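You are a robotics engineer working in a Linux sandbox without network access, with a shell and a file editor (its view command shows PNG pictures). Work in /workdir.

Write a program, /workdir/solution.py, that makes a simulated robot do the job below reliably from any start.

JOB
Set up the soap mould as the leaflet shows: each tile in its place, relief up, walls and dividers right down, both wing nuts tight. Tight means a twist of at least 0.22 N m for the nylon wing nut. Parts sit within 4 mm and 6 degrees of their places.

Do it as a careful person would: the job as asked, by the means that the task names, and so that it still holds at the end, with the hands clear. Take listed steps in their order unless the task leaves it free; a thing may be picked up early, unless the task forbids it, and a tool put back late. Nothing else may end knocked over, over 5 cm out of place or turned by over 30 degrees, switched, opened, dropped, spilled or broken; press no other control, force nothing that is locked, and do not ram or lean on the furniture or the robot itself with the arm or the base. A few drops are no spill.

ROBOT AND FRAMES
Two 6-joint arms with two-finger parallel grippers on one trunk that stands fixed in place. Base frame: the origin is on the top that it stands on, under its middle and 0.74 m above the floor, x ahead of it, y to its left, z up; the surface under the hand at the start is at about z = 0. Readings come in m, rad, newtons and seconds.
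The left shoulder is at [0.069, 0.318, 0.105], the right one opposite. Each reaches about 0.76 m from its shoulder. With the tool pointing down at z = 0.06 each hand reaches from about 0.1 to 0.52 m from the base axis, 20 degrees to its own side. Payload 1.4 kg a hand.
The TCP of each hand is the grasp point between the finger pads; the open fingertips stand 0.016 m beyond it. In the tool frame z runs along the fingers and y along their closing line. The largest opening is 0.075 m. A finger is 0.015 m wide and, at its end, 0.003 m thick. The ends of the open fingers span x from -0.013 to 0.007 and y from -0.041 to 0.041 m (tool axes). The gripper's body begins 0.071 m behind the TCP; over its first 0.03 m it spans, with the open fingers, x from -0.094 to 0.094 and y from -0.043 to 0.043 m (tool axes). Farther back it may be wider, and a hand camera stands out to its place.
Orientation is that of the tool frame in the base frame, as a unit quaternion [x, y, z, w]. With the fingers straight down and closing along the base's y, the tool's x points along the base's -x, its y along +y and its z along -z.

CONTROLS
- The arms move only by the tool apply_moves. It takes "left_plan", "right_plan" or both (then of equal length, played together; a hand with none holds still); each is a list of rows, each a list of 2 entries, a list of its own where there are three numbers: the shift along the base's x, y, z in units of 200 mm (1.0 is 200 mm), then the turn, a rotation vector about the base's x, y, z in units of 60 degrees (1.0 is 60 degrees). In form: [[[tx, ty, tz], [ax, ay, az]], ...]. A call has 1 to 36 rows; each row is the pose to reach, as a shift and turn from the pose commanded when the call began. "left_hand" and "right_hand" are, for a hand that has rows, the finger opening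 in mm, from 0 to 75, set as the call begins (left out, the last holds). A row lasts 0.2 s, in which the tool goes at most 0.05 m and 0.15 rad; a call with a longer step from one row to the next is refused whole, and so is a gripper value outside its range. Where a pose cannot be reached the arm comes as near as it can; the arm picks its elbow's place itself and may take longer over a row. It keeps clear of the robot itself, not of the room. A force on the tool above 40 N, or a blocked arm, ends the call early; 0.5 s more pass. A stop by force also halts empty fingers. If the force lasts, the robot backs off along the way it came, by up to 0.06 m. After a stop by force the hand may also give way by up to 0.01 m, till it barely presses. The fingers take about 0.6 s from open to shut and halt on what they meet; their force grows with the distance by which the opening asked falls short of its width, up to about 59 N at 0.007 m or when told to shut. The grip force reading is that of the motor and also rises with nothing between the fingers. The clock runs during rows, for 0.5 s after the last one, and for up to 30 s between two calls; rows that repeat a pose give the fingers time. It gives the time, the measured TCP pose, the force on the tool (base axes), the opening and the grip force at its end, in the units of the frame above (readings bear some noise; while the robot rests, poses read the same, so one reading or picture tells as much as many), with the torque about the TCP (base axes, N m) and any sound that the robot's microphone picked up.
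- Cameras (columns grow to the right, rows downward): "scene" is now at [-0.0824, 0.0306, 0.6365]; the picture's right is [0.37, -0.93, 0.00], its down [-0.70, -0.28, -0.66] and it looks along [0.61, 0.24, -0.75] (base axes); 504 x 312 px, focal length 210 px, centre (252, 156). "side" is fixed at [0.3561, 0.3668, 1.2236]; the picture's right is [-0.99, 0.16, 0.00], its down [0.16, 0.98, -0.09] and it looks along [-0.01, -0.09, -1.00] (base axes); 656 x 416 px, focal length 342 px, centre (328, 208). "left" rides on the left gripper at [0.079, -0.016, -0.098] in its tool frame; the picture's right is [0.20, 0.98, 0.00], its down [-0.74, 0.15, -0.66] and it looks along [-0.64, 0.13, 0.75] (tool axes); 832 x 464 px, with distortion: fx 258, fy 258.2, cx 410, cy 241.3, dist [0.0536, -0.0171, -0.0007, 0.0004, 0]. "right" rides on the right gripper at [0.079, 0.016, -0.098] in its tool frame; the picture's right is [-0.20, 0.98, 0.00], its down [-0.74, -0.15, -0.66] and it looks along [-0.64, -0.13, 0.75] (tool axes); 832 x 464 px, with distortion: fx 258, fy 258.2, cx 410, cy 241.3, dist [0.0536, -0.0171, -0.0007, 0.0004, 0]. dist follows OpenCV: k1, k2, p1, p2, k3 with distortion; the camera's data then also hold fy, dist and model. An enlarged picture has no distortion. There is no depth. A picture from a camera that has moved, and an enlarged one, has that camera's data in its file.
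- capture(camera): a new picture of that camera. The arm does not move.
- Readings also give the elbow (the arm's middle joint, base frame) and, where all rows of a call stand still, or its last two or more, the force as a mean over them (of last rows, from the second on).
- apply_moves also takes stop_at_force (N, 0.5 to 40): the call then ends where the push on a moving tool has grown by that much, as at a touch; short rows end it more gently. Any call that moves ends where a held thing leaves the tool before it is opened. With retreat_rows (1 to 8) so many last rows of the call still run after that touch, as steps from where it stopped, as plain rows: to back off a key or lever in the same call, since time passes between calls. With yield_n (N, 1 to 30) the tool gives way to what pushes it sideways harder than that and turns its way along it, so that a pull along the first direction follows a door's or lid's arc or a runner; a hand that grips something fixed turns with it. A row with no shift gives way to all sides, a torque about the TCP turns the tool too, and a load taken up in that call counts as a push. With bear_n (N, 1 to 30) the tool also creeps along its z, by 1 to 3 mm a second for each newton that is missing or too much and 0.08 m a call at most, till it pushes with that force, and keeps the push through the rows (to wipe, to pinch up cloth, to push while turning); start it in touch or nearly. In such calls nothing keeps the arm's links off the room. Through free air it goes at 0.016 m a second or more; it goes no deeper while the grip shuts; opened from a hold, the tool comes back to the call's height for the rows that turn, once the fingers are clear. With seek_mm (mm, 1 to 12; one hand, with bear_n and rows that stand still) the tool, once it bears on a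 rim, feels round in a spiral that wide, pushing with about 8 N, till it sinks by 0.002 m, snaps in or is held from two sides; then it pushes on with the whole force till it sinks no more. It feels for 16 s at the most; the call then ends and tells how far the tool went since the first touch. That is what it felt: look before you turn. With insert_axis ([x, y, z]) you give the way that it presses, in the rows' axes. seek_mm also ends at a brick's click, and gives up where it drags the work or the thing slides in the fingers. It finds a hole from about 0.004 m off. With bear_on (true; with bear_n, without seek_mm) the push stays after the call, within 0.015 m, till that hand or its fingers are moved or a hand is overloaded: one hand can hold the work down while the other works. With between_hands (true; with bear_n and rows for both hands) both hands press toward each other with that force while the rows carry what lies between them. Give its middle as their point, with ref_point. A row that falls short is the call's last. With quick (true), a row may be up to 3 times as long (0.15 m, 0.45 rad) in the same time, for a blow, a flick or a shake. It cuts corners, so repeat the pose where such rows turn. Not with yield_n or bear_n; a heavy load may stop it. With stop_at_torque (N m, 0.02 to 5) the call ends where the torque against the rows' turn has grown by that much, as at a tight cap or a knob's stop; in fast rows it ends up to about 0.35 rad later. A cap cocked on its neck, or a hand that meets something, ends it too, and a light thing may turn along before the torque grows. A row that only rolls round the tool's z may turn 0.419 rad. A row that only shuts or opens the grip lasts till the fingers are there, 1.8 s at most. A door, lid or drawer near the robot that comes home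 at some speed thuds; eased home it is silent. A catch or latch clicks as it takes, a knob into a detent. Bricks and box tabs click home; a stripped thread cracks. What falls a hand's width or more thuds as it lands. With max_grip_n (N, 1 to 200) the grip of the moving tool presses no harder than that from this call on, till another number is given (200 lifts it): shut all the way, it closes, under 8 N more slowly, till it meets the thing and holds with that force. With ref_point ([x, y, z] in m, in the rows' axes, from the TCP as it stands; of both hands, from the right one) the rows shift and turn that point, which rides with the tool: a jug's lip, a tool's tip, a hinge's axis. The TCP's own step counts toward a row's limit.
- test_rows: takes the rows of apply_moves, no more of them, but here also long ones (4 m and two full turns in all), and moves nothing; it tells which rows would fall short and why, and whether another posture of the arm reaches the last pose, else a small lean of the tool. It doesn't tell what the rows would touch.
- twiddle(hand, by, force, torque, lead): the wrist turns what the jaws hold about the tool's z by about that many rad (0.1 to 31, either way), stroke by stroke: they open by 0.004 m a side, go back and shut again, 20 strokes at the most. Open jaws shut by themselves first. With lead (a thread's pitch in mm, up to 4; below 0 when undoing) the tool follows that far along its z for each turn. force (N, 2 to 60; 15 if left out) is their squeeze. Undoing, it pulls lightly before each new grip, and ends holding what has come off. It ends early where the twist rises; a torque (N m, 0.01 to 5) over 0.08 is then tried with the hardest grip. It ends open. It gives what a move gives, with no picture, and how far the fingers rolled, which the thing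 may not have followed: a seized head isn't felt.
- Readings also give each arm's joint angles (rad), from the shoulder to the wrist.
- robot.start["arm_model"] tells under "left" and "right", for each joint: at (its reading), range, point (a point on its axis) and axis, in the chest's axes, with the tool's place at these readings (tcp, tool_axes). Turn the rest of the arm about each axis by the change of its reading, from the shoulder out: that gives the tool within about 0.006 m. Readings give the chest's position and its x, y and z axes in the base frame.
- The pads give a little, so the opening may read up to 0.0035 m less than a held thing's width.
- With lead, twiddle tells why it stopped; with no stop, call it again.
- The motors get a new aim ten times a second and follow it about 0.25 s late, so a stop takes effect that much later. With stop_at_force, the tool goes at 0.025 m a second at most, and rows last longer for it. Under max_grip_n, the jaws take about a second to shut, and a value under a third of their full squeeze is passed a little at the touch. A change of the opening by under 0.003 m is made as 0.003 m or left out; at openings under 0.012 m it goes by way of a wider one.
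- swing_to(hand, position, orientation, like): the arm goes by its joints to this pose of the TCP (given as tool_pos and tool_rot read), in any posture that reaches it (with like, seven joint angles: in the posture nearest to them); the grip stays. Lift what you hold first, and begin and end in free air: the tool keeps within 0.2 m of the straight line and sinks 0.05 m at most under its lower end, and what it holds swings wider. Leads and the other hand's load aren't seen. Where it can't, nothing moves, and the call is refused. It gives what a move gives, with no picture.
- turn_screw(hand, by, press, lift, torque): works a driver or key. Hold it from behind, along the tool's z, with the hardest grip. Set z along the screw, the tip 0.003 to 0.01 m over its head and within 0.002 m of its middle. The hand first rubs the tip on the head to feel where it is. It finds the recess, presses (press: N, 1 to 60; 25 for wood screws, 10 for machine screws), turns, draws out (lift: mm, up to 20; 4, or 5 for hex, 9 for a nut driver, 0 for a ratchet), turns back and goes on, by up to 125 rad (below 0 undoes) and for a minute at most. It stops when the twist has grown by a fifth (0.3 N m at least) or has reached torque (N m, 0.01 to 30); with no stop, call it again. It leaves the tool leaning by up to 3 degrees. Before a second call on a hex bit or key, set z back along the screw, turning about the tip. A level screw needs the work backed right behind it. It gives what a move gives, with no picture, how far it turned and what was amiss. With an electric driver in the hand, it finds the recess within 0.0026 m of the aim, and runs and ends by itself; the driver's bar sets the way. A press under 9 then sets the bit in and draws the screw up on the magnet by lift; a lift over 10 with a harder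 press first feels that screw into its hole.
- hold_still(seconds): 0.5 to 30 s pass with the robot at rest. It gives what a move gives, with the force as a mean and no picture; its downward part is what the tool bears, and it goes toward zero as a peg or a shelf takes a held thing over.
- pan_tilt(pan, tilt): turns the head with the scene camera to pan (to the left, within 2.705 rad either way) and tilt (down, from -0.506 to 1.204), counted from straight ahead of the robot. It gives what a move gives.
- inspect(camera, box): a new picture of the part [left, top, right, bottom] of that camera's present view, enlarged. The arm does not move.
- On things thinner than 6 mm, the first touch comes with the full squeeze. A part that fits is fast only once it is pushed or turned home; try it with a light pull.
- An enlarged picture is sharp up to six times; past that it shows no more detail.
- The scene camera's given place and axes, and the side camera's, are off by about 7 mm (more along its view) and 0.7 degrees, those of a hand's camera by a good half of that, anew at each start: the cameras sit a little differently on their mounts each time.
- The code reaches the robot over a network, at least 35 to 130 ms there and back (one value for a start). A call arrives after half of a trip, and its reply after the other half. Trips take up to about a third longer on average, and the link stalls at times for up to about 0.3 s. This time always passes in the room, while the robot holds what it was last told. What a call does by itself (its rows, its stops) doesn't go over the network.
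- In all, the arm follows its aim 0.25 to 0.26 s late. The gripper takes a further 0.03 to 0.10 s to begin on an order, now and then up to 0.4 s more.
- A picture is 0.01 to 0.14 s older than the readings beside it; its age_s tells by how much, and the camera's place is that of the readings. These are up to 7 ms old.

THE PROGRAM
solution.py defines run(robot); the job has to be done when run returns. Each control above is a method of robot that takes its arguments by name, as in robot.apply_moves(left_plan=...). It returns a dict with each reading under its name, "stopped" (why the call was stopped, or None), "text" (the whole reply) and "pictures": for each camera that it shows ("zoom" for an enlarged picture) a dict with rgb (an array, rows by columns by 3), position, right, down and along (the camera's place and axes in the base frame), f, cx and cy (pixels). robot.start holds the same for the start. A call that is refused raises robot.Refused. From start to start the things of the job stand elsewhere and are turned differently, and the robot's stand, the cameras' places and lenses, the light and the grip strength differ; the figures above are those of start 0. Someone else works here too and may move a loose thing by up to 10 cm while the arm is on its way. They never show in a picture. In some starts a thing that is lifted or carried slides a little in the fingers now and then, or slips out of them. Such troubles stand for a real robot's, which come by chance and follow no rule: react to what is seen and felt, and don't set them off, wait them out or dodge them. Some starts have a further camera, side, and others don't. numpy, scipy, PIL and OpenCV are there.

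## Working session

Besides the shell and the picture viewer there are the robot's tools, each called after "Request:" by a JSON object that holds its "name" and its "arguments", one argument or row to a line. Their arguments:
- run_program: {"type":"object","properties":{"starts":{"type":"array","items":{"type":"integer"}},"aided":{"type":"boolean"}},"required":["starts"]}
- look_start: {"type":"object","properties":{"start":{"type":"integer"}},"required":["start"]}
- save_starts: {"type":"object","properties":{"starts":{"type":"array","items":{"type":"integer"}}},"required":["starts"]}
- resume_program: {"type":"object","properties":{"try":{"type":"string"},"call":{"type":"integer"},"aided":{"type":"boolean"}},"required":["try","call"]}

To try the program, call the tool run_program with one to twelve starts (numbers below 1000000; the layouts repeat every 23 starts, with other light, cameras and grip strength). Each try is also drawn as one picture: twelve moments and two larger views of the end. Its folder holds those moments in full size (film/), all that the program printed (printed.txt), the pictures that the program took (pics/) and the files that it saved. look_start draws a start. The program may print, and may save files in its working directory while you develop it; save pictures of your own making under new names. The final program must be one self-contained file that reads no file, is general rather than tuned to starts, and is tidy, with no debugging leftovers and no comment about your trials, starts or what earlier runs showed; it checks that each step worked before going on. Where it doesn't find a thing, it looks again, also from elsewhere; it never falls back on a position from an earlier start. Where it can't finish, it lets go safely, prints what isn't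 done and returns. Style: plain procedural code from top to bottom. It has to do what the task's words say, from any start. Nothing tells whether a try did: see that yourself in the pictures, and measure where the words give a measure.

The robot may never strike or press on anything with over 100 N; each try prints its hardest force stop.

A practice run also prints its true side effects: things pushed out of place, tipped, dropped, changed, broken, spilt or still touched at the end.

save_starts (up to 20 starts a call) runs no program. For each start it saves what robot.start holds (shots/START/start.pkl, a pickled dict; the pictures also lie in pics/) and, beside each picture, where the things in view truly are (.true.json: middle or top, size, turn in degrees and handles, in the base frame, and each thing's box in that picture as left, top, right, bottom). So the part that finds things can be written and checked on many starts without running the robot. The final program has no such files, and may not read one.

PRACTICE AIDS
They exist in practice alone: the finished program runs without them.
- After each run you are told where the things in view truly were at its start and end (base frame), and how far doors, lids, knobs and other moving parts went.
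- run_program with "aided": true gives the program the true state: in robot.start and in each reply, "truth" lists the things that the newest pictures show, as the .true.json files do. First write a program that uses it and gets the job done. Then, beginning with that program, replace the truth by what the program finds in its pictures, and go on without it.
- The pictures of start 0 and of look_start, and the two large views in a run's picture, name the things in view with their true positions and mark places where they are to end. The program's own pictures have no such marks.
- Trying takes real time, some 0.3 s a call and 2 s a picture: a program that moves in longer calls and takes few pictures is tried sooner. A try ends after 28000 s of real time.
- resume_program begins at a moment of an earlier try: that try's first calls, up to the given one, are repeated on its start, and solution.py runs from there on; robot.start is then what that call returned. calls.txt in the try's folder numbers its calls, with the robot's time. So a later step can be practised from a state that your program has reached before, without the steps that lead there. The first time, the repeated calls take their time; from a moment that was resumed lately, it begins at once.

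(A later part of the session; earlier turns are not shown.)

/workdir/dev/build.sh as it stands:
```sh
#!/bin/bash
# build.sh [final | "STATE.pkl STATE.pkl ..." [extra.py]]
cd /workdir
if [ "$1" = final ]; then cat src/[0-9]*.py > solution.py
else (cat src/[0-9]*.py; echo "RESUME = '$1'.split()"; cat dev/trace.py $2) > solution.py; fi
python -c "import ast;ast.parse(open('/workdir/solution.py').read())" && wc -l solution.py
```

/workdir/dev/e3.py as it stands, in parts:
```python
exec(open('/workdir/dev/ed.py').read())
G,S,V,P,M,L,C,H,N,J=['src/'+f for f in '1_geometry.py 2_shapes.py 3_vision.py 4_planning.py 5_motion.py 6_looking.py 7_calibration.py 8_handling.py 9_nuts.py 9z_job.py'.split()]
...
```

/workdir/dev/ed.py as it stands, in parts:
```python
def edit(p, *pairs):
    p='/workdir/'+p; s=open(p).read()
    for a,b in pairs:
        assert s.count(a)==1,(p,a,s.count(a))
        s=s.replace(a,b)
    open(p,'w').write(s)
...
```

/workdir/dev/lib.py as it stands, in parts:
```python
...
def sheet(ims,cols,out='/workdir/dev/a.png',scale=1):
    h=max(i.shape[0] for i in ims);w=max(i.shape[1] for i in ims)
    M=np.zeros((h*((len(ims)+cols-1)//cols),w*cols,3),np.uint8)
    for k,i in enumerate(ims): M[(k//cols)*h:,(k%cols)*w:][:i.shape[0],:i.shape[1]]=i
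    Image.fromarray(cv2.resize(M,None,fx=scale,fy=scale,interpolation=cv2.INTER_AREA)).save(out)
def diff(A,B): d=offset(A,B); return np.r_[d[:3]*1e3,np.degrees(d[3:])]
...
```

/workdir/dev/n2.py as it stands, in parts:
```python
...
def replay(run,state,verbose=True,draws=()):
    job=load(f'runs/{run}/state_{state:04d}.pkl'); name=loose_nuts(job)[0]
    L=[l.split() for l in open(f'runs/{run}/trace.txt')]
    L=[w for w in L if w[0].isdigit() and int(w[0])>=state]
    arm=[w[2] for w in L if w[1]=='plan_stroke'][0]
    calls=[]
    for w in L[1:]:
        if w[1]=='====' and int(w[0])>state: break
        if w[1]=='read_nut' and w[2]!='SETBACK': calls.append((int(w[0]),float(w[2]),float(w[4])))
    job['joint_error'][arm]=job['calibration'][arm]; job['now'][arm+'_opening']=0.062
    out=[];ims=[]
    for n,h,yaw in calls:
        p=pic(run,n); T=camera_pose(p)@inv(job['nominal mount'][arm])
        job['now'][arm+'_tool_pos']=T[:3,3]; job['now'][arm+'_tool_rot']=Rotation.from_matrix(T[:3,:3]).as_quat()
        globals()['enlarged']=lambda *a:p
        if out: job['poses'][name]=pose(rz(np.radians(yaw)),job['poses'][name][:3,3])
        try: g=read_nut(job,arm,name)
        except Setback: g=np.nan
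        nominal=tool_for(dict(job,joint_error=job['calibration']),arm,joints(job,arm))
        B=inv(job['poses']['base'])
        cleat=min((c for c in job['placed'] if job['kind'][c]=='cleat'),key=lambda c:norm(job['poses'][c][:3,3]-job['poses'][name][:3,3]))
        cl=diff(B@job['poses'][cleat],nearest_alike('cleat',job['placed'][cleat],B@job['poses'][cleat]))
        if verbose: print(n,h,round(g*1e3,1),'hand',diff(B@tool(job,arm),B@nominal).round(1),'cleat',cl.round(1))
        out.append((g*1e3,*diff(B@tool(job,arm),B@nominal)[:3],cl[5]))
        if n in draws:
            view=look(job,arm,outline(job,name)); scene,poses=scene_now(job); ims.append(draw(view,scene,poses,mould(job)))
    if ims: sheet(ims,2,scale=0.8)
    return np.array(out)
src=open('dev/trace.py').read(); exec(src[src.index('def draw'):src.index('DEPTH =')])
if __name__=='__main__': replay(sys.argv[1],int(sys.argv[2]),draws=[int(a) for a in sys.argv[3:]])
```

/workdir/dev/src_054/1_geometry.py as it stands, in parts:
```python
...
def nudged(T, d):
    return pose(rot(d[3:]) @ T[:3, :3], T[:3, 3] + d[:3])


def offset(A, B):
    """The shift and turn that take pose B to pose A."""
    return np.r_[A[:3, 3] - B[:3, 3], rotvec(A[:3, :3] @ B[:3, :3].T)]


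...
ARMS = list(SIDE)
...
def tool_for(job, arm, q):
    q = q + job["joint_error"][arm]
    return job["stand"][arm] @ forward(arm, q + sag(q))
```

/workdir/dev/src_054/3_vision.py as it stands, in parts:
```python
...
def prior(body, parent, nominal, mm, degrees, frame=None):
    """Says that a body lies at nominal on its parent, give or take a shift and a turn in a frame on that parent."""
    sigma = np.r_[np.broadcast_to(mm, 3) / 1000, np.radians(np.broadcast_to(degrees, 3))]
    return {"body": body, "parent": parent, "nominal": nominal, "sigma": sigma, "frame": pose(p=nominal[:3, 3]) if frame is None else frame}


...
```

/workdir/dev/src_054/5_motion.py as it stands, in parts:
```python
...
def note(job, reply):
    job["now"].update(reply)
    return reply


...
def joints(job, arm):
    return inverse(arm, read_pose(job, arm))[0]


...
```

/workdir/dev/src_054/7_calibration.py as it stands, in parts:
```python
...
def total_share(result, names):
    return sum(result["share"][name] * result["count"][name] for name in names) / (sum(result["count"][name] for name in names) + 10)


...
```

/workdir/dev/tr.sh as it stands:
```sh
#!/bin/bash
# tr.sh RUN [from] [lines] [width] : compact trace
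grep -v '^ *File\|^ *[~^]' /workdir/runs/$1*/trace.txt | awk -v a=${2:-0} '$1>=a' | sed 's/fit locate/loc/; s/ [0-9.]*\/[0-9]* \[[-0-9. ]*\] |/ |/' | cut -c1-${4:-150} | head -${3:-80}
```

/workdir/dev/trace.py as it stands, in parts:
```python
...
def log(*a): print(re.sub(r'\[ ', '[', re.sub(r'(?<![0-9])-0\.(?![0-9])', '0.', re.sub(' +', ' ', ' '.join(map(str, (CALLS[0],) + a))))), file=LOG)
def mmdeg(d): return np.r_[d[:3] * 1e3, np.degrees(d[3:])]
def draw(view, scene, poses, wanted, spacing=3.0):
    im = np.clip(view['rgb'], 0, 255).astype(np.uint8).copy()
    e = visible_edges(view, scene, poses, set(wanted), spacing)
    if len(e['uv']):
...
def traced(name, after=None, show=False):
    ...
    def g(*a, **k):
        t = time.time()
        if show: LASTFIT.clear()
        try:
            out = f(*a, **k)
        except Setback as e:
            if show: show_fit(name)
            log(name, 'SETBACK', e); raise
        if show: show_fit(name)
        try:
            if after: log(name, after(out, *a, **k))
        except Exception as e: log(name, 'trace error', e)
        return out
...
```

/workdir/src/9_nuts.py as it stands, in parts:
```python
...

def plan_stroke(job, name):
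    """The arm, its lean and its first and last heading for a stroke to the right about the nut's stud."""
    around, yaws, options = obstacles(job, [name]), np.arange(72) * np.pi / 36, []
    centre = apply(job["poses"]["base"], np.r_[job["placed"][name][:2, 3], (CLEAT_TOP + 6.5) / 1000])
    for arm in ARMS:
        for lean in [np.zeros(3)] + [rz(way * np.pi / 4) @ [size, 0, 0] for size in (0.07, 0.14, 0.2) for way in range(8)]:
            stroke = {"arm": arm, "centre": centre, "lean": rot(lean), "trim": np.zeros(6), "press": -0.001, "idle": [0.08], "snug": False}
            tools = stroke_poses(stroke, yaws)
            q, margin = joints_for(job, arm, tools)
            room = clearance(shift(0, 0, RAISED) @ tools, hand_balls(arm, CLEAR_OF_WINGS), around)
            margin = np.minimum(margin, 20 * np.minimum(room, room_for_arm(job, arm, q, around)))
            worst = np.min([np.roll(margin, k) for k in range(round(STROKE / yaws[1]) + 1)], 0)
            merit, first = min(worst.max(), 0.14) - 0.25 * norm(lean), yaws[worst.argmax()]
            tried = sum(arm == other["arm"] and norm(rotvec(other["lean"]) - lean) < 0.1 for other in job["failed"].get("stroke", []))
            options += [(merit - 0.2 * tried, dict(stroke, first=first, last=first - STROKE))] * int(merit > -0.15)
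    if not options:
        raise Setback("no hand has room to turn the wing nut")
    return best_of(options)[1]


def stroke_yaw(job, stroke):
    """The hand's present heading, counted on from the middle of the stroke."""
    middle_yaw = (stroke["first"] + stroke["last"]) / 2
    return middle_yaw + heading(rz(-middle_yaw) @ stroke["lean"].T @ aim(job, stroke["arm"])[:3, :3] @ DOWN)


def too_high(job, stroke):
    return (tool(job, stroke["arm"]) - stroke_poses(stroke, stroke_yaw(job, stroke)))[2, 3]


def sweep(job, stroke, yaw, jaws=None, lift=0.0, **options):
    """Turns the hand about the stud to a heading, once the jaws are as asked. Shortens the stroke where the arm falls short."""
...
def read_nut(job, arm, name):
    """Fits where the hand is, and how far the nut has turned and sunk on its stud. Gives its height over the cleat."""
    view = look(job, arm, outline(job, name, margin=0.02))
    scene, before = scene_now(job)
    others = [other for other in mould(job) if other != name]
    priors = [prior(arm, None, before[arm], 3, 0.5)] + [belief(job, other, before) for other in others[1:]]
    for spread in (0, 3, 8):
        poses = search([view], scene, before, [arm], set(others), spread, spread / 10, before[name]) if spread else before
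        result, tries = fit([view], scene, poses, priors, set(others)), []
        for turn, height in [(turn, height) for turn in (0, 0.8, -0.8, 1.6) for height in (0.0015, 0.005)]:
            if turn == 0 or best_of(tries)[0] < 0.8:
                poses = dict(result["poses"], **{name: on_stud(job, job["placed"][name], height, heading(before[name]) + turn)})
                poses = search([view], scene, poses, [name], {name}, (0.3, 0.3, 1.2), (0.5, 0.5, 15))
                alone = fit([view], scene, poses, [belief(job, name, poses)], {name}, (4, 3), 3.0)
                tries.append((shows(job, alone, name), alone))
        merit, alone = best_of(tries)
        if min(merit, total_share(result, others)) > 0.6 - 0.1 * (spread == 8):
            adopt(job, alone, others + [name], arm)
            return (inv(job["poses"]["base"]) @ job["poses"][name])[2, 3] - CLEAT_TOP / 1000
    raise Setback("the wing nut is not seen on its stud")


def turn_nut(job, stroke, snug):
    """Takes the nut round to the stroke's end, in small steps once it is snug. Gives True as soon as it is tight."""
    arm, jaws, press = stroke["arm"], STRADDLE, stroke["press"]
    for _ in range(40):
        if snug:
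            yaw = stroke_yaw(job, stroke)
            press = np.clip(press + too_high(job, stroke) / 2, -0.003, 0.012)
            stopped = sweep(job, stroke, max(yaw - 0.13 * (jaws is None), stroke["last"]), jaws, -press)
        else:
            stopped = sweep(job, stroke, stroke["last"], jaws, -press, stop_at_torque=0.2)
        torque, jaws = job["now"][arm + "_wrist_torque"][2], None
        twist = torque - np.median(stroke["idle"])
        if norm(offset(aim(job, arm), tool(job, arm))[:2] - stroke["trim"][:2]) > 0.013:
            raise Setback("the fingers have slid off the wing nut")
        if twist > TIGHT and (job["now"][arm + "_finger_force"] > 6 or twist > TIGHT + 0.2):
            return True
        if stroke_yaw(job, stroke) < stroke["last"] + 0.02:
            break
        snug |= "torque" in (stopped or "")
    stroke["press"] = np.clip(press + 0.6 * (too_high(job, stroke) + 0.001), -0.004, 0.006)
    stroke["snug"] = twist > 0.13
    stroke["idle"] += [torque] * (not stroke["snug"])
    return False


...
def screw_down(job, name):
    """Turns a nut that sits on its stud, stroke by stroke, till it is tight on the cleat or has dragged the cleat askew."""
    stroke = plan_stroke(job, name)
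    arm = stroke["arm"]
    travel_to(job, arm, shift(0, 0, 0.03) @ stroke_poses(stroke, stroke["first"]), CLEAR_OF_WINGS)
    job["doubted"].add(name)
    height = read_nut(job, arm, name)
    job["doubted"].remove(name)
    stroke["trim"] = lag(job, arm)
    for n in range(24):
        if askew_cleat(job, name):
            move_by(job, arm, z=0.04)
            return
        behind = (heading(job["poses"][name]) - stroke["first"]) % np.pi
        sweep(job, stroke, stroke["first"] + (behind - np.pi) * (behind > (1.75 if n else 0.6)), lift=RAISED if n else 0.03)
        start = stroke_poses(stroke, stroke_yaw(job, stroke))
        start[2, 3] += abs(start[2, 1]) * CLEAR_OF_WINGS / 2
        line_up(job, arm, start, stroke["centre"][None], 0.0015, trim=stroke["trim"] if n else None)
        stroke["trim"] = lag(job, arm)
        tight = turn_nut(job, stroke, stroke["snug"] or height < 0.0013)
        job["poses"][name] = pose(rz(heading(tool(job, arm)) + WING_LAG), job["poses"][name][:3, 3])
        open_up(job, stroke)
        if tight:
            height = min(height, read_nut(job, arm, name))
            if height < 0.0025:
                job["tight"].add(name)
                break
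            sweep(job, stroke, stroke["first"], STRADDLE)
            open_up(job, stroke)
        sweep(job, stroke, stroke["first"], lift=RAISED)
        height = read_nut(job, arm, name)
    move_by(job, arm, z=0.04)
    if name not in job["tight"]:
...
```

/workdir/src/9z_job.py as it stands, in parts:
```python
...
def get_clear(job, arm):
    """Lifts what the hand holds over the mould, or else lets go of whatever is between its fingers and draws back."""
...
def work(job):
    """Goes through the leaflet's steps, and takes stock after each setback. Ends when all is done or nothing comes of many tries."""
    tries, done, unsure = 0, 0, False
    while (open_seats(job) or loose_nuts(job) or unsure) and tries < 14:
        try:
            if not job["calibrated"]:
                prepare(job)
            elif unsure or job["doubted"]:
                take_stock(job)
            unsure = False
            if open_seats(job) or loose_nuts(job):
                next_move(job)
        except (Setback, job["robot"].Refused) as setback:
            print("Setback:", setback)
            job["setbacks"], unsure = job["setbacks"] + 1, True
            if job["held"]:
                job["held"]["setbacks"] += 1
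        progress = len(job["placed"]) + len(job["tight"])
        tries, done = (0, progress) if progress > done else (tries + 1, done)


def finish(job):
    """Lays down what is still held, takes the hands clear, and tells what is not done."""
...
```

View /workdir/dev/a.png

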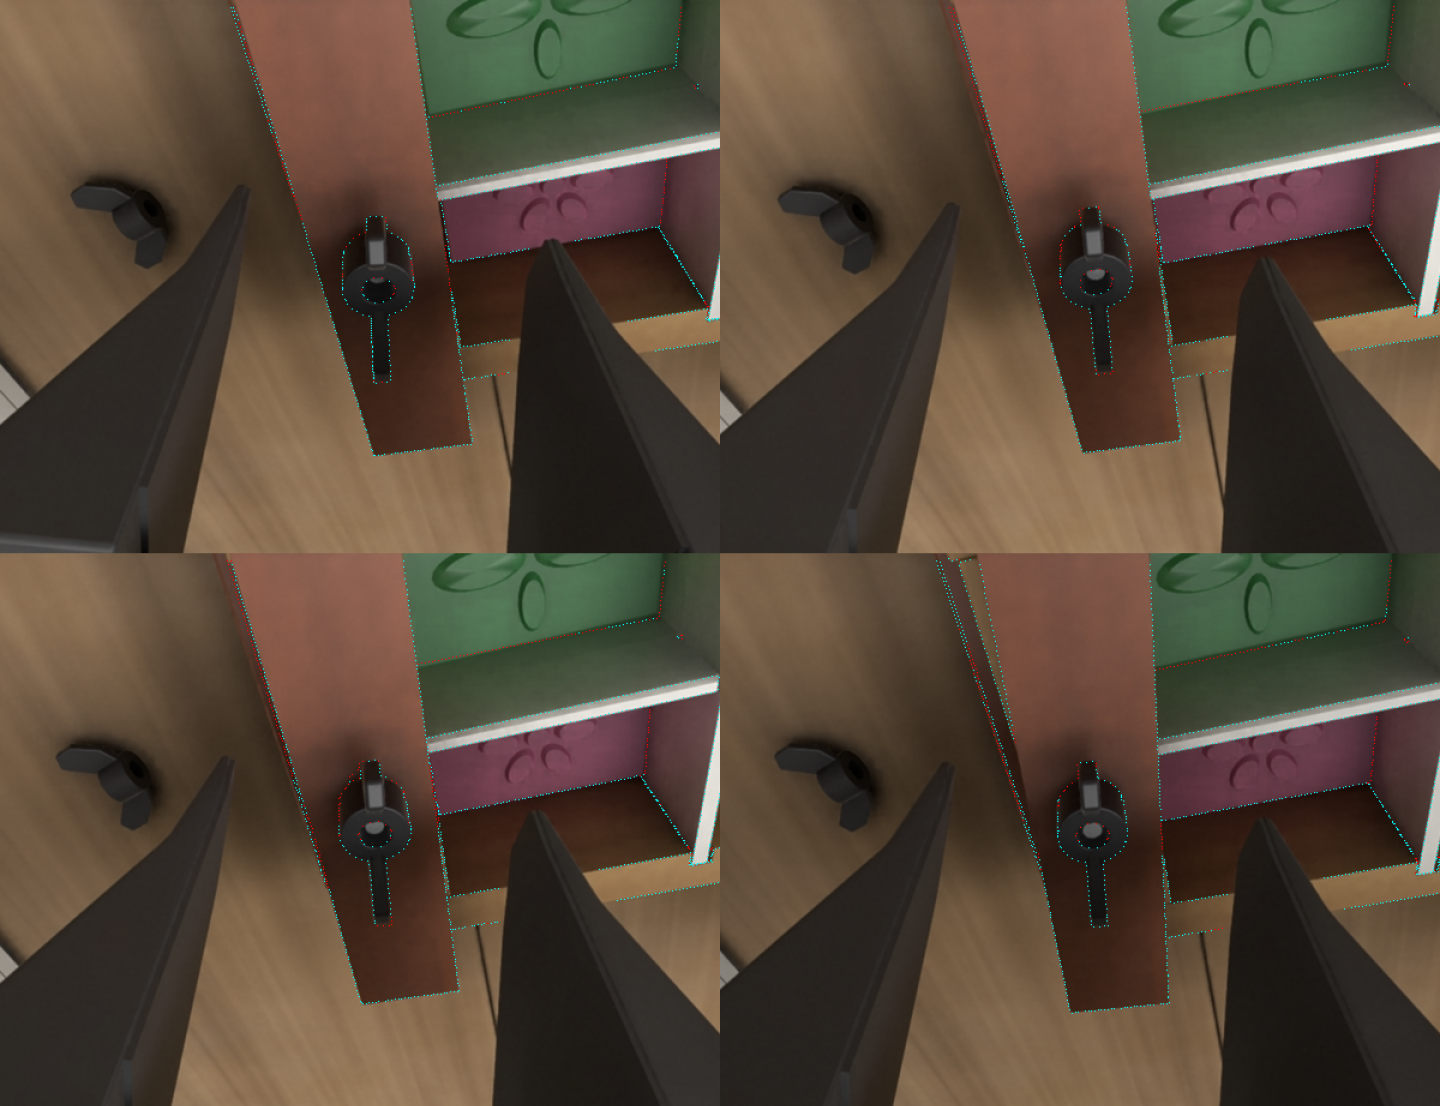

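```bash
cd /workdir; python - <<'E'
exec(open('/workdir/dev/ed.py').read())
edit('src/9_nuts.py',('''    priors = [prior(arm, None, before[arm], 3, 0.5)] + [belief''','''    calibrated = tool_for(dict(job, joint_error=job["calibration"]), arm, joints(job, arm))
    likely = nudged(calibrated, offset(before[arm], calibrated) * [1, 1, 0.5, 0, 0, 1])
    priors = [prior(arm, None, likely, (3, 3, 1.5), (0.15, 0.15, 0.5))] + [belief'''),
('''            yaw = stroke_yaw(job, stroke)
            press = np.clip(press + too_high(job, stroke) / 2, -0.003, 0.012)
            stopped = sweep(job, stroke, max(yaw - 0.13''','''            press = np.clip(press + too_high(job, stroke) / 2, -0.003, 0.012)
            stopped = sweep(job, stroke, max(stroke_yaw(job, stroke) - 0.13'''))
E
python dev/n2.py 054_start118 749 | cut -c1-140
cat > dev/n4.py <<'E'
import sys
src=open('/workdir/dev/n2.py').read().replace("if __name__=='__main__'","if 0")
exec(src)
for d in sorted(sum([glob.glob('runs/'+a+'*') for a in sys.argv[1:]],[])):
    L=[l.split() for l in open(d+'/trace.txt')]
    for i,w in enumerate(L):
        if len(w)>1 and w[1]=='plan_stroke':
            try: o=replay(d[5:],int(w[0]),False)
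            except Exception as e: print(d,w[0],repr(e)); continue
            print(d[5:],w[0],'h',' '.join(f'{h:.1f}' for h in o[:,0]),'| z',f'{o[:,3].min():.1f}..{o[:,3].max():.1f}','| yaw',f'{o[0,4]:.1f} {o[-1,4]:.1f}',flush=True)
E
time python dev/n4.py 054 > dev/o1.txt & python dev/n4.py 053 > dev/o2.txt; wait; cat dev/o1.txt dev/o2.txt
```

```text
751 5.2 5.2 hand [-3.1 -1.6  0.8 -0.  -0.   0.1] cleat [ 0.5  0.2 -0.3  0.3  0.2 -0.3]
759 6.5 6.1 hand [-2.3  0.6  0.7  0.1  0.1 -0. ] cleat [-0.2 -0.1  0.4 -0.1 -0.1 -1. ]
767 7.9 6.2 hand [-2.5  0.8  1.1  0.1  0.3  0. ] cleat [-1.1  0.   0.8 -0.1 -0.3 -1.4]
775 7.3 4.8 hand [-1.8  0.5  0.4  0.1  0.2 -0.2] cleat [-0.5  0.1 -0.3  0.2 -0.2 -1.6]
785 8.3 4.1 hand [-1.8  1.   0.5  0.   0.3 -0.4] cleat [-0.5  0.2 -0.2  0.3 -0.2 -1.8]
794 9.5 3.5 hand [-1.6  1.1  0.9  0.   0.3 -0.7] cleat [-0.6  0.2 -0.2  0.3 -0.2 -2.1]
801 5.6 2.8 hand [-2.3  1.3  0.5  0.   0.1 -0.5] cleat [ 0.6  0.1 -0.5  0.1  0.2 -5.4]
808 4.4 2.3 hand [-2.   1.   0.4  0.   0.1 -0.6] cleat [ 0.6  0.1 -0.5  0.   0.2 -5.5]
815 2.3 2.0 hand [-1.8  0.8  0.4  0.   0.  -0.4] cleat [ 0.7  0.1 -0.5  0.   0.2 -5.3]
822 1.4 0.9 hand [-1.8  1.1  0.7  0.   0.  -0.4] cleat [ 0.7  0.1 -0.6  0.1  0.2 -5.3]
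829 0.6 1.1 hand [-2.1  0.7  0.5  0.1  0.  -0.5] cleat [ 0.8 -0.  -0.4 -0.   0.3 -5.3]
863 0.6 0.3 hand [-1.7  0.7  0.5  0.1  0.1 -0.4] cleat [ 0.8  0.  -0.4 -0.1  0.3 -5.2]
897 0.2 0.3 hand [-2.1  0.3  0.6  0.1  0.  -0.4] cleat [ 0.8 -0.  -0.4 -0.1  0.3 -5.2]
926 -0.1 -0.3 hand [-1.  -0.6  0.1  0.1 -0.  -0. ] cleat [ 0.6 -0.2  0.3 -0.4  0.7 -5.2]
054_start115 649 h 5.6 6.2 5.6 5.2 4.8 3.9 3.4 2.8 2.5 2.1 1.4 0.8 0.5 -0.0 | z -0.6..1.1 | yaw -0.9 -1.2
054_start115 817 h 7.2 7.0 6.6 6.0 5.6 4.9 4.5 4.0 3.7 3.1 2.2 1.3 0.8 0.6 0.2 | z 0.4..1.2 | yaw -0.5 -1.4
054_start116 688 h 6.3 6.3 5.8 5.2 4.8 4.3 3.8 3.2 2.7 2.3 1.8 1.3 0.8 -0.8 | z -0.8..-0.4 | yaw -0.1 -0.5
054_start116 830 h 6.0 5.3 4.9 4.3 3.9 3.4 2.9 2.7 1.7 1.5 0.8 0.8 0.1 -0.2 -0.0 | z -0.8..0.4 | yaw -0.0 -0.1
054_start117 560 h 5.4 5.4 5.1 4.5 3.9 3.2 3.0 2.5 1.9 1.5 1.0 0.5 0.3 -0.1 -0.1 | z -0.5..0.4 | yaw -0.1 -0.0
054_start117 829 h 6.4 5.9 5.3 4.9 4.2 4.0 3.4 2.8 2.2 1.9 1.4 0.9 0.2 0.0 | z -0.2..0.3 | yaw -0.2 -0.3
054_start118 749 h 5.2 6.1 6.2 4.8 4.1 3.5 2.8 2.3 2.0 0.9 1.1 0.3 0.3 -0.3 | z 0.1..1.1 | yaw -0.3 -5.2
054_start118 980 h 6.0 6.0 5.5 4.8 4.4 4.0 3.4 2.9 2.4 1.9 1.4 1.0 0.6 0.2 0.1 | z -1.0..-0.6 | yaw -0.1 -2.4
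054_start119 623 h 5.6 6.0 5.6 5.0 4.5 4.0 3.5 2.8 2.4 1.9 1.5 0.9 0.6 -0.2 | z -0.4..0.1 | yaw -0.3 -0.6
054_start119 830 h 6.6 5.5 5.1 5.1 4.0 3.9 3.2 2.6 2.0 1.5 0.8 1.3 1.2 0.7 -0.2 | z 0.5..1.9 | yaw -0.2 0.0
054_start120 667 h 6.7 6.7 6.2 5.2 4.0 3.5 2.8 2.4 1.9 1.5 1.1 0.8 0.4 -0.0 0.1 | z 0.6..1.5 | yaw 0.0 -1.8
054_start120 949 h 3.7 5.2 4.7 4.3 3.5 3.3 2.0 2.0 1.0 0.6 0.0 -0.0 -0.7 -0.1 0.1 | z 0.3..1.6 | yaw 0.6 0.5
053_start109 642 h 7.1 6.5 5.4 5.5 5.0 4.7 4.1 3.6 3.1 2.5 2.2 1.6 1.3 -1.1 | z -0.5..0.6 | yaw -0.3 -2.5
053_start109 794 h 6.2 5.9 5.4 5.2 4.7 4.2 3.7 3.2 2.7 2.1 1.6 1.2 0.6 -0.2 0.2 | z -0.8..0.4 | yaw 0.2 -2.8
053_start110 724 h 7.5 5.9 5.3 4.8 4.3 3.8 3.2 2.8 2.3 1.8 1.3 0.8 0.4 -0.1 -0.1 | z -0.8..-0.2 | yaw -2.3 0.2
053_start110 911 h 6.4 nan nan nan nan nan nan nan nan nan nan nan nan -0.4 | z -0.7..1.1 | yaw -0.2 -0.1
053_start112 666 h 6.8 6.3 5.7 5.2 4.8 4.3 3.8 3.3 2.8 2.4 1.8 1.2 0.7 -0.8 | z -0.9..0.7 | yaw -0.1 -0.6
053_start112 823 h 6.3 5.8 5.1 4.7 4.4 3.8 3.6 2.8 2.5 1.3 1.1 0.4 -0.2 0.5 | z -1.8..0.9 | yaw -1.2 -2.5
053_start113 570 h 5.8 5.7 5.1 4.3 4.0 3.6 2.9 2.5 1.7 1.9 1.0 0.8 0.2 -0.1 | z -1.2..0.2 | yaw 0.8 0.2
053_start113 781 h 6.8 nan nan nan nan nan nan nan nan nan nan nan nan -0.5 | z -0.5..0.5 | yaw 0.1 -1.0
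053_start114 561 h 6.9 5.9 5.7 5.1 4.7 4.1 3.7 3.1 2.8 2.1 1.6 1.1 0.4 0.2 | z -0.3..1.2 | yaw 0.2 2.3
053_start114 779 h 6.3 5.8 5.4 5.0 4.3 4.0 3.4 2.8 2.4 2.0 1.4 1.0 0.3 0.3 | z -0.3..0.7 | yaw 0.2 -0.6
053_start129 588 h 6.2 5.8 5.4 4.7 4.2 3.8 3.3 2.8 2.5 1.8 1.3 1.0 0.6 -0.7 | z -0.5..1.6 | yaw -0.2 -0.8
053_start129 749 h 5.6 5.4 5.4 4.8 4.2 3.9 3.4 2.7 2.2 1.8 1.1 0.8 0.2 -0.1 | z -1.1..-0.3 | yaw 0.3 0.1
real	2m27.755s
user	2m27.619s
sys	0m1.241s
```

```bash
cd /workdir; dev/tr.sh 053_start110 911 14 200; python - <<'E'
import sys
sys.argv=['x']
src=open('/workdir/dev/n2.py').read().replace("sheet(ims,2,scale=0.8)","sheet([i[:,100:700] for i in ims],2,scale=1.0)").replace("if __name__=='__main__'","if 0")
exec(src)
L=[int(l.split()[0]) for l in open('runs/053_start110/trace.txt') if l.split()[1:2]==['read_nut'] and int(l.split()[0])>911]
replay('053_start110',911,True,L[:2])
E
```

```text
911 ==== next_move t=1535 real=1191 placed=17 424MB
911 plan_stroke left [0. 0. 0.] 60
914 fit read_nut x3 nut 2 0.75/121 [0.4 0.3 0.1 1.9 -0.3 -0.3]
914 read_nut 6.1 yaw 17 rel -43
917 line_up [0.1 -0.9 -0.6 -0.1 0. -0.3] F[1 0 0] lag[0 1 -2]
918 turn_nut False 0.08 idle 0.08 left -0.00 of 3.49 grip 1.5 19.2 off [1.3 -0.8 -5.3] F[1 -1 2] lag[-1 2 1]
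920 set_jaws left 62.0 -> 62.2 0.1 at [272.2 144.5 107.4] F[0 0 0] lag[1 0 4]
922 fit read_nut x3 nut 2 0.72/131 [0. -0.4 0.8 -1.2 0.9 -0.5]
922 read_nut 6.6 yaw 74 rel 15
924 line_up [-0.9 -0.3 -1.9 -0.1 0.3 -0.6] F[1 -1 0] lag[1 1 0]
925 turn_nut False 0.10 idle 0.08 left -0.00 of 3.49 grip 3.2 19.2 off [0.1 -2. -4.3] F[1 -3 0] lag[1 3 1]
927 set_jaws left 62.0 -> 62.2 0.1 at [272.5 143.9 107.6] F[0 0 -1] lag[2 1 6]
929 fit read_nut x3 nut 2 0.74/133 [0. -0.3 0.1 -1. 0.8 -0.6]
929 read_nut 6.0 yaw 76 rel 16
914 6.1 6.4 hand [-0.9 -2.3  1.1  0.   0.1 -0.1] cleat [ 0.   0.1  0.   0.1 -0.4 -0.2]
922 6.6 nan hand [-0.9 -2.4  1.1  0.   0.1 -0.1] cleat [ 0.   0.1  0.   0.1 -0.4 -0.2]
929 6.0 nan hand [-0.9 -2.4  1.1  0.   0.1 -0.1] cleat [ 0.   0.1  0.   0.1 -0.4 -0.2]
936 5.6 nan hand [-0.9 -2.4  1.1  0.   0.1 -0.1] cleat [ 0.   0.1  0.   0.1 -0.4 -0.2]
943 5.2 nan hand [-0.9 -2.4  1.1  0.   0.1 -0.1] cleat [ 0.   0.1  0.   0.1 -0.4 -0.2]
950 4.6 nan hand [-0.9 -2.4  1.1  0.   0.1 -0.1] cleat [ 0.   0.1  0.   0.1 -0.4 -0.2]
957 4.1 nan hand [-0.9 -2.4  1.1  0.   0.1 -0.1] cleat [ 0.   0.1  0.   0.1 -0.4 -0.2]
964 3.7 nan hand [-0.9 -2.4  1.1  0.   0.1 -0.1] cleat [ 0.   0.1  0.   0.1 -0.4 -0.2]
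971 3.1 nan hand [-0.9 -2.4  1.1  0.   0.1 -0.1] cleat [ 0.   0.1  0.   0.1 -0.4 -0.2]
978 2.6 nan hand [-0.9 -2.4  1.1  0.   0.1 -0.1] cleat [ 0.   0.1  0.   0.1 -0.4 -0.2]
985 2.2 nan hand [-0.9 -2.4  1.1  0.   0.1 -0.1] cleat [ 0.   0.1  0.   0.1 -0.4 -0.2]
993 1.7 nan hand [-0.9 -2.4  1.1  0.   0.1 -0.1] cleat [ 0.   0.1  0.   0.1 -0.4 -0.2]
1000 1.2 nan hand [-0.9 -2.4  1.1  0.   0.1 -0.1] cleat [ 0.   0.1  0.   0.1 -0.4 -0.2]
1025 0.6 -0.4 hand [-2.7 -3.4 -0.7 -0.   0.2  0.2] cleat [-0.7  0.1 -0.4  0.3 -0.3 -0.1]
```

```bash
cd /workdir; python - <<'E'
import sys
sys.argv=['x']
src=open('/workdir/dev/n2.py').read().replace("if __name__=='__main__'","if 0").replace("for n,h,yaw in calls:","for n,h,yaw in calls[:2]:")
exec(src)
_fit=fit; ims=[]
def fit(views,scene,poses,priors,wanted,*a,**k):
    r=_fit(views,scene,poses,priors,wanted,*a,**k)
    print(len(wanted),round(total_share(r,wanted),2),diff(r['poses'][priors[0]['body']],priors[0]['nominal']))
    if len(wanted)>1: ims.append(draw(views[0],scene,r['poses'],wanted))
    return r
replay('053_start110',911,True)
sheet(ims[:2],2,scale=0.8)
E
```

```text
17 0.88 [ 2.12 -1.25  1.11 -0.1   0.04 -0.06]
1 0.73 [148.32 142.87   1.24   2.56   1.1   81.29]
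1 0.7 [148.32 142.85  -0.02   2.58   1.07  81.21]
914 6.1 6.4 hand [-0.9 -2.3  1.1  0.   0.1 -0.1] cleat [ 0.   0.1  0.   0.1 -0.4 -0.2]
17 0.0 [ 0.  0.  0.  0.  0. -0.]
1 0.0 [148.1  142.63  -0.05  -0.03  -0.02  79.95]
1 0.0 [148.09 142.63  -0.05  -0.03  -0.02  79.95]
1 0.0 [148.1  142.63  -0.05  -0.03  -0.02  79.95]
1 0.0 [148.09 142.63  -0.05  -0.03  -0.02  79.95]
1 0.0 [148.1  142.63  -0.05  -0.03  -0.02  79.95]
1 0.0 [148.09 142.63  -0.05  -0.03  -0.02  79.95]
1 0.0 [148.1  142.63  -0.05  -0.03  -0.02  79.95]
1 0.0 [148.09 142.63  -0.05  -0.03  -0.02  79.95]
17 0.0 [ 0.  0.  0.  0.  0. -0.]
1 0.0 [148.1  142.63  -0.05  -0.03  -0.02  79.95]
1 0.0 [148.09 142.63  -0.05  -0.03  -0.02  79.95]
1 0.0 [148.1  142.63  -0.05  -0.03  -0.02  79.95]
1 0.0 [148.09 142.63  -0.05  -0.03  -0.02  79.95]
1 0.0 [148.1  142.63  -0.05  -0.03  -0.02  79.95]
1 0.0 [148.09 142.63  -0.05  -0.03  -0.02  79.95]
1 0.0 [148.1  142.63  -0.05  -0.03  -0.02  79.95]
1 0.0 [148.09 142.63  -0.05  -0.03  -0.02  79.95]
17 0.0 [ 0.  0.  0.  0.  0. -0.]
1 0.0 [148.1  142.63  -0.05  -0.03  -0.02  79.95]
1 0.0 [148.09 142.63  -0.05  -0.03  -0.02  79.95]
1 0.0 [148.1  142.63  -0.05  -0.03  -0.02  79.95]
1 0.0 [148.09 142.63  -0.05  -0.03  -0.02  79.95]
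1 0.0 [148.1  142.63  -0.05  -0.03  -0.02  79.95]
1 0.0 [148.09 142.63  -0.05  -0.03  -0.02  79.95]
1 0.0 [148.1  142.63  -0.05  -0.03  -0.02  79.95]
1 0.0 [148.09 142.63  -0.05  -0.03  -0.02  79.95]
922 6.6 nan hand [-0.9 -2.4  1.1  0.   0.1 -0.1] cleat [ 0.   0.1  0.   0.1 -0.4 -0.2]
```

```bash
cd /workdir; cat > dev/x_now.py <<'E'
def EXPERIMENT(job):
    note(job, {k: v for k, v in job['robot'].start.items() if k != 'pictures'})
    job['command'] = {arm: joints(job, arm) for arm in ARMS}
    get_clear(job, 'left')
    work(job); finish(job)
E
sed -n 812,818p runs/054_start118/calls.txt | cut -c1-100; dev/build.sh runs/054_start118/state_0749.pkl dev/x_now.py
```

```text
812 1298.0 s apply_moves
813 1299.0 s apply_moves
814 1305.2 s apply_moves
815 1305.3 s inspect
816 1306.7 s apply_moves
817 1307.8 s apply_moves
818 1315.3 s apply_moves
2752 solution.py
```

Request:
{"name": "resume_program", "arguments": {
  "try": "054_start118",
  "call": 814
}}

```text
start 118: the program ran to its end; ended at 1911 s after 334 calls; force stops 0; side effects: none; picture: runs/055_start118/film.png
truly, at the start (base frame, m): mould base middle [0.27, 0.163, 0.047], turned -2.0 degrees; flower tile middle [0.385, 0.013, 0.007], turned 0.0 degrees; sun tile middle [0.489, -0.07, 0.007], turned 13.0 degrees; leaf tile middle [0.332, -0.167, 0.007], turned 36.0 degrees; leaf tile middle [0.506, 0.082, 0.007], turned -15.0 degrees; sun tile middle [0.389, -0.069, 0.007], turned 62.0 degrees; flower tile middle [0.667, -0.067, 0.007], turned 150.0 degrees; long divider middle [0.368, 0.52, 0.03], turned 2.0 degrees; side wall middle [0.37, 0.38, 0.025], turned -3.0 degrees; end block middle [0.244, 0.009, 0.025], turned 165.0 degrees; short divider middle [0.297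, 0.565, 0.03], turned 2.0 degrees; clamp cleat middle [0.297, 0.75, 0.012], turned -1.0 degrees; side wall middle [0.326, 0.464, 0.025], turned 6.0 degrees; end block middle [0.485, -0.313, 0.025], turned -98.0 degrees; short divider middle [0.436, 0.571, 0.03], turned 2.0 degrees; clamp cleat middle [0.439, 0.705, 0.012], turned -109.0 degrees
truly, at the end (base frame, m): mould base middle [0.27, 0.162, 0.047], turned -2.0 degrees; flower tile middle [0.197, 0.138, 0.025], turned -2.0 degrees; sun tile middle [0.271, 0.188, 0.025], turned -2.0 degrees; leaf tile middle [0.343, 0.134, 0.025], turned 178.0 degrees; leaf tile middle [0.198, 0.191, 0.025], turned -2.0 degrees; sun tile middle [0.269, 0.136, 0.025], turned 178.0 degrees; flower tile middle [0.344, 0.186, 0.025], turned 178.0 degrees; long divider middle [0.271, 0.162, 0.043], turned -2.0 degrees; side wall middle [0.268, 0.104, 0.043], turned 178.0 degrees; end block middle [0.393, 0.158, 0.043], turned -2.0 degrees; short divider middle [0.307, 0.162, 0.043], turned 88.0 degrees; clamp cleat middle [0.394, 0.159, 0.07], turned 177.0 degrees; side wall middle [0.272, 0.221, 0.043], turned -2.0 degrees; end block middle [0.147, 0.167, 0.043], turned 178.0 degrees; short divider middle [0.234, 0.163, 0.043], turned -92.0 degrees; clamp cleat middle [0.147, 0.166, 0.07], turned -2.0 degrees
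The mould is set up.
```

```bash
cd /workdir; dev/tr.sh 055_start118 0 200 170 | grep -v "fit read_nut\|line_up\|set_jaws" | head -90
```

```text
749 resumed runs/054_start118/state_0749.pkl 226.20122587603962
751 ==== next_move t=1308 real=760 placed=16 108MB
751 plan_stroke left [0. 0. 0.] 65
753 read_nut 2.0 yaw 81 cleats [-5.1, -0.2] rel 16
754 ==== next_move t=1312 real=764 placed=16 149MB
757 loc x1 left | cleat 1 0.78/413 [0.9 0.2 -0.1 0. 0.5 0. ]
759 reach [-0.9 1.2 3.1 0.1 -0.4 0.3] F[2 0 1] lag[0 -1 -4] q[1.6 2.6 16.6 12.1 15.6 16.8]
760 reach [-0.3 0. 1.9 -0.1 -0.6 0.3] F[-1 0 0] lag[0 -1 -6] q[1.7 2.6 16.6 12. 15.5 16.9]
761 reach [-0.4 -0.1 -1.9 -0.3 0.2 -0.1] F[-1 0 -1] lag[1 -1 -4] q[1.6 2.7 16.6 12. 15.5 16.8]
762 reach [-0.3 -0.2 -1.8 -0.3 0.2 -0.1] F[-2 0 -1] lag[1 -1 -2] q[1.6 2.7 16.6 12.1 15.5 16.8]
763 reach [0. 0. -1.4 -0.2 0.1 -0.1] F[-1 0 -1] lag[1 -1 -1] q[1.6 2.7 16.6 12.1 15.5 16.8]
768 loc x1 left | cleat 1 0.86/418 [-0.4 0. 0.1 0. 0.2 -1.4]
768 square_up [-1.4, -0.1]
768 ==== next_move t=1325 real=775 placed=16 149MB
768 plan_stroke left [0. 0. 0.] 65
770 read_nut 2.0 yaw 81 cleats [-1.3, -0.1] rel 14
773 turn_nut False 0.06 idle 0.07 left -0.00 of 3.49 grip 2.3 19.0 off [0.6 0.1 -3.9] F[0 2 2] lag[-2 -2 -3]
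777 read_nut 2.0 yaw 81 cleats [-1.1, -0.1] rel 16
781 turn_nut False 0.08 idle 0.08 left -0.00 of 3.49 grip 3.9 19.1 off [-1.4 -2.6 -0.1] F[0 -1 1] lag[0 3 -3]
785 read_nut 0.6 yaw 80 cleats [-1.7, -0.1] rel 15
799 STOPPED apply_moves stopped in row 2 (left hand): the held thing left the tool; the commanded pose is now the measured one
803 STOPPED apply_moves stopped in row 1 (left hand): the held thing left the tool; the commanded pose is now the measured one
808 STOPPED apply_moves stopped in row 2 (left hand): the held thing left the tool; the commanded pose is now the measured one
812 STOPPED apply_moves stopped in row 1 (left hand): the held thing left the tool; the commanded pose is now the measured one
819 turn_nut False 0.08 idle 0.08 left -0.00 of 3.49 grip 2.9 19.1 off [0.1 -3.2 -1.8] F[3 -2 3] lag[-2 3 -2]
823 read_nut 1.0 yaw 79 cleats [-1.3, -0.1] rel 15
854 STOPPED apply_moves stopped in row 1 (left hand): the held thing left the tool; the commanded pose is now the measured one
855 turn_nut False 0.04 idle 0.08 left -0.00 of 3.49 grip 3.2 19.1 off [-0.2 -1.6 -1.8] F[0 -1 2] lag[1 4 0]
859 read_nut 2.3 yaw 82 cleats [-0.4, -0.1] rel 17
865 turn_nut True 0.96 idle 0.08 left -0.00 of 3.49 grip 22.8 21.7 off [0.3 -1.6 6.5] F[3 -2 3] lag[-1 0 -2]
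868 read_nut 0.3 yaw 96 cleats [-1.2, -0.1] rel 51
869 ==== next_move t=1486 real=957 placed=16 150MB
869 plan_move nut 1 left gNone rough cost 1.0 [427 312 7]
872 fit sight x1 left | nut 1 0.88/106 [0.7 -1.4 -0.2 -0.5 0.6 -0.8]
875 lower [-0.4 0. 6.7 -0.1 -0.1 0.2] z 20.5 F[1 -1 6] lag[-1 1 -14]
881 lower [0.4 -0.3 -0.8 0.1 -0.4 0. ] z 17.3 F[0 0 0] lag[-1 2 -4]
884 ==== take_stock t=1518 real=980 placed=16 167MB
897 fit find_group x1 head | nut 2 0.97/75 [0. 0. -0.3 -0.1 1. -0.5]
897 find_group base 0.8365275924156896
897 out_of_place []
897 out_of_place []
897 survey 2 views nut 1:0.86[425 314 7]
897 best_guess nut 1 head 11 1.00 [424 313 6] up[2. 100. 2.] yaw -144 1s
897 fit guess_head x39 
901 best_guess nut 1 left 12 1.00 [425 313 7] up[2. 100. 0.] yaw -145 2s
901 fit guess_left x42 
901 ==== next_move t=1541 real=1003 placed=16 276MB
901 plan_move nut 1 left g42 seat cost 6.3 [146 164 87]
903 fit sight x1 left | nut 1 0.69/123 [0.1 0.1 -0.1 1.4 1.3 1.3]
906 lower [0.4 -0.5 3.9 -0.1 0.2 -0.4] z 18.2 F[-2 1 5] lag[-2 -1 -9]
912 loc x1 left | nut 1 0.71/208 [-0.5 -0.2 0.3 1.6 -0.3 -0.7]
912 misfit nut [3.8 21.9] [-0.4 3.1 21.7 0.7 -0.3 1.8]
915 lower [0.5 0.3 2.3 0.3 0. -0.2] z 109.1 F[-5 1 5] lag[1 -1 -3]
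918 loc x1 left | nut 1 0.56/187 [0.2 0.1 0.4 -0.1 1.6 0. ]
918 misfit nut [0.4 0.3] [0.1 -0.3 0.1 -1.7 -0.1 -0.3]
921 ==== next_move t=1575 real=1029 placed=17 276MB
921 plan_stroke left [0. 0. 0.] 40
924 read_nut 6.1 yaw 87 cleats [-1.2, -0.1] rel 48
928 turn_nut False 0.05 idle 0.07 left -0.00 of 3.49 grip 2.4 18.8 off [0.6 -1.8 -0.3] F[0 -2 2] lag[-1 3 -1]
932 read_nut 6.1 yaw 53 cleats [-1.2, -0.1] rel 14
935 turn_nut False 0.07 idle 0.07 left -0.00 of 3.49 grip 2.3 19.3 off [0.9 -2.6 -1.8] F[0 -2 1] lag[0 3 -1]
939 read_nut 5.5 yaw 56 cleats [-1.2, -0.1] rel 16
942 turn_nut False 0.04 idle 0.06 left -0.00 of 3.49 grip 2.0 19.2 off [0.8 -2.2 -0.3] F[1 -1 1] lag[0 2 1]
946 read_nut 5.0 yaw 55 cleats [-1.2, -0.1] rel 15
949 turn_nut False 0.06 idle 0.06 left -0.00 of 3.49 grip 2.3 19.3 off [1. -2.2 -1.5] F[1 0 0] lag[0 2 1]
953 read_nut 4.4 yaw 56 cleats [-1.2, -0.1] rel 16
956 turn_nut False 0.05 idle 0.06 left -0.00 of 3.49 grip 0.9 19.4 off [1. -2.3 -0.6] F[0 -1 2] lag[0 2 0]
960 read_nut 4.0 yaw 56 cleats [-1.2, -0.1] rel 16
963 turn_nut False 0.04 idle 0.05 left -0.00 of 3.49 grip 1.6 19.4 off [0.8 -1.7 -2.4] F[0 -1 0] lag[-1 2 1]
967 read_nut 3.7 yaw 56 cleats [-1.2, -0.1] rel 17
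970 turn_nut False 0.06 idle 0.06 left -0.00 of 3.49 grip 2.1 19.1 off [1.2 -1.6 -1.8] F[1 -1 0] lag[-1 2 1]
974 read_nut 3.0 yaw 55 cleats [-1.2, -0.1] rel 15
977 turn_nut False 0.07 idle 0.06 left -0.00 of 3.49 grip 1.2 19.1 off [1. -2.2 0. ] F[2 0 0] lag[-1 2 0]
981 read_nut 2.6 yaw 56 cleats [-1.2, -0.1] rel 17
984 turn_nut False 0.10 idle 0.06 left -0.00 of 3.49 grip 1.4 19.1 off [0.9 -2.3 -0.3] F[-1 -2 -1] lag[-1 2 0]
988 read_nut 2.2 yaw 55 cleats [-1.2, -0.1] rel 15
991 turn_nut False 0.06 idle 0.06 left -0.00 of 3.49 grip 0.4 19.0 off [0.9 -2.4 -1.3] F[2 0 0] lag[-1 2 0]
995 read_nut 1.5 yaw 56 cleats [-1.2, -0.1] rel 16
998 turn_nut False 0.04 idle 0.06 left -0.00 of 3.49 grip 0.2 19.0 off [2. -0.5 0.2] F[1 0 3] lag[-2 1 -1]
1002 read_nut 1.1 yaw 55 cleats [-1.2, -0.1] rel 16
1032 turn_nut False 0.01 idle 0.06 left -0.00 of 3.49 grip 1.8 18.8 off [1.3 -2. 0.1] F[-1 -2 1] lag[0 2 -1]
1036 read_nut 0.6 yaw 55 cleats [-1.2, -0.1] rel 16
1066 turn_nut False 0.26 idle 0.06 left -0.00 of 3.49 grip 4.7 19.4 off [1.4 -1.5 -0.4] F[0 0 1] lag[0 1 1]
1070 read_nut 0.2 yaw 58 cleats [-1.2, -0.2] rel 19
1078 turn_nut True 0.43 idle 0.06 left 2.85 of 3.49 grip 15.3 20.6 off [1.1 2.1 -0.5] F[0 2 -1] lag[0 -2 2]
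1081 read_nut -0.0 yaw 46 cleats [-1.2, -0.0] rel 42
1083 end real=1313
```

```bash
cd /workdir; python - <<'E'
exec(open('/workdir/dev/ed.py').read())
edit('src/9_nuts.py',('''        height = read_nut(job, arm, name)
    move_by''','''        height = min(height, read_nut(job, arm, name))
    move_by'''))
edit('src/9z_job.py',('''        except (Setback, job["robot"].Refused) as setback:
            print("Setback:", setback)
            job''','''        except Exception as setback:
            print("Setback:", setback)
            job'''),('''    except (Setback, job["robot"].Refused) as setback:
        print("Setback:", setback)
    undone''','''    except Exception as setback:
        print("Setback:", setback)
    undone'''))
edit('dev/trace.py',("""        except Setback as e:
            log('!!!!', e); raise
""","""        except Setback as e:
            log('!!!!', e); raise
        except Exception as e:
            log('!!!! EXC', traceback.format_exc()[-700:]); print('EXC', repr(e)); raise
"""))
E
dev/build.sh
```

```text
2749 solution.py
```

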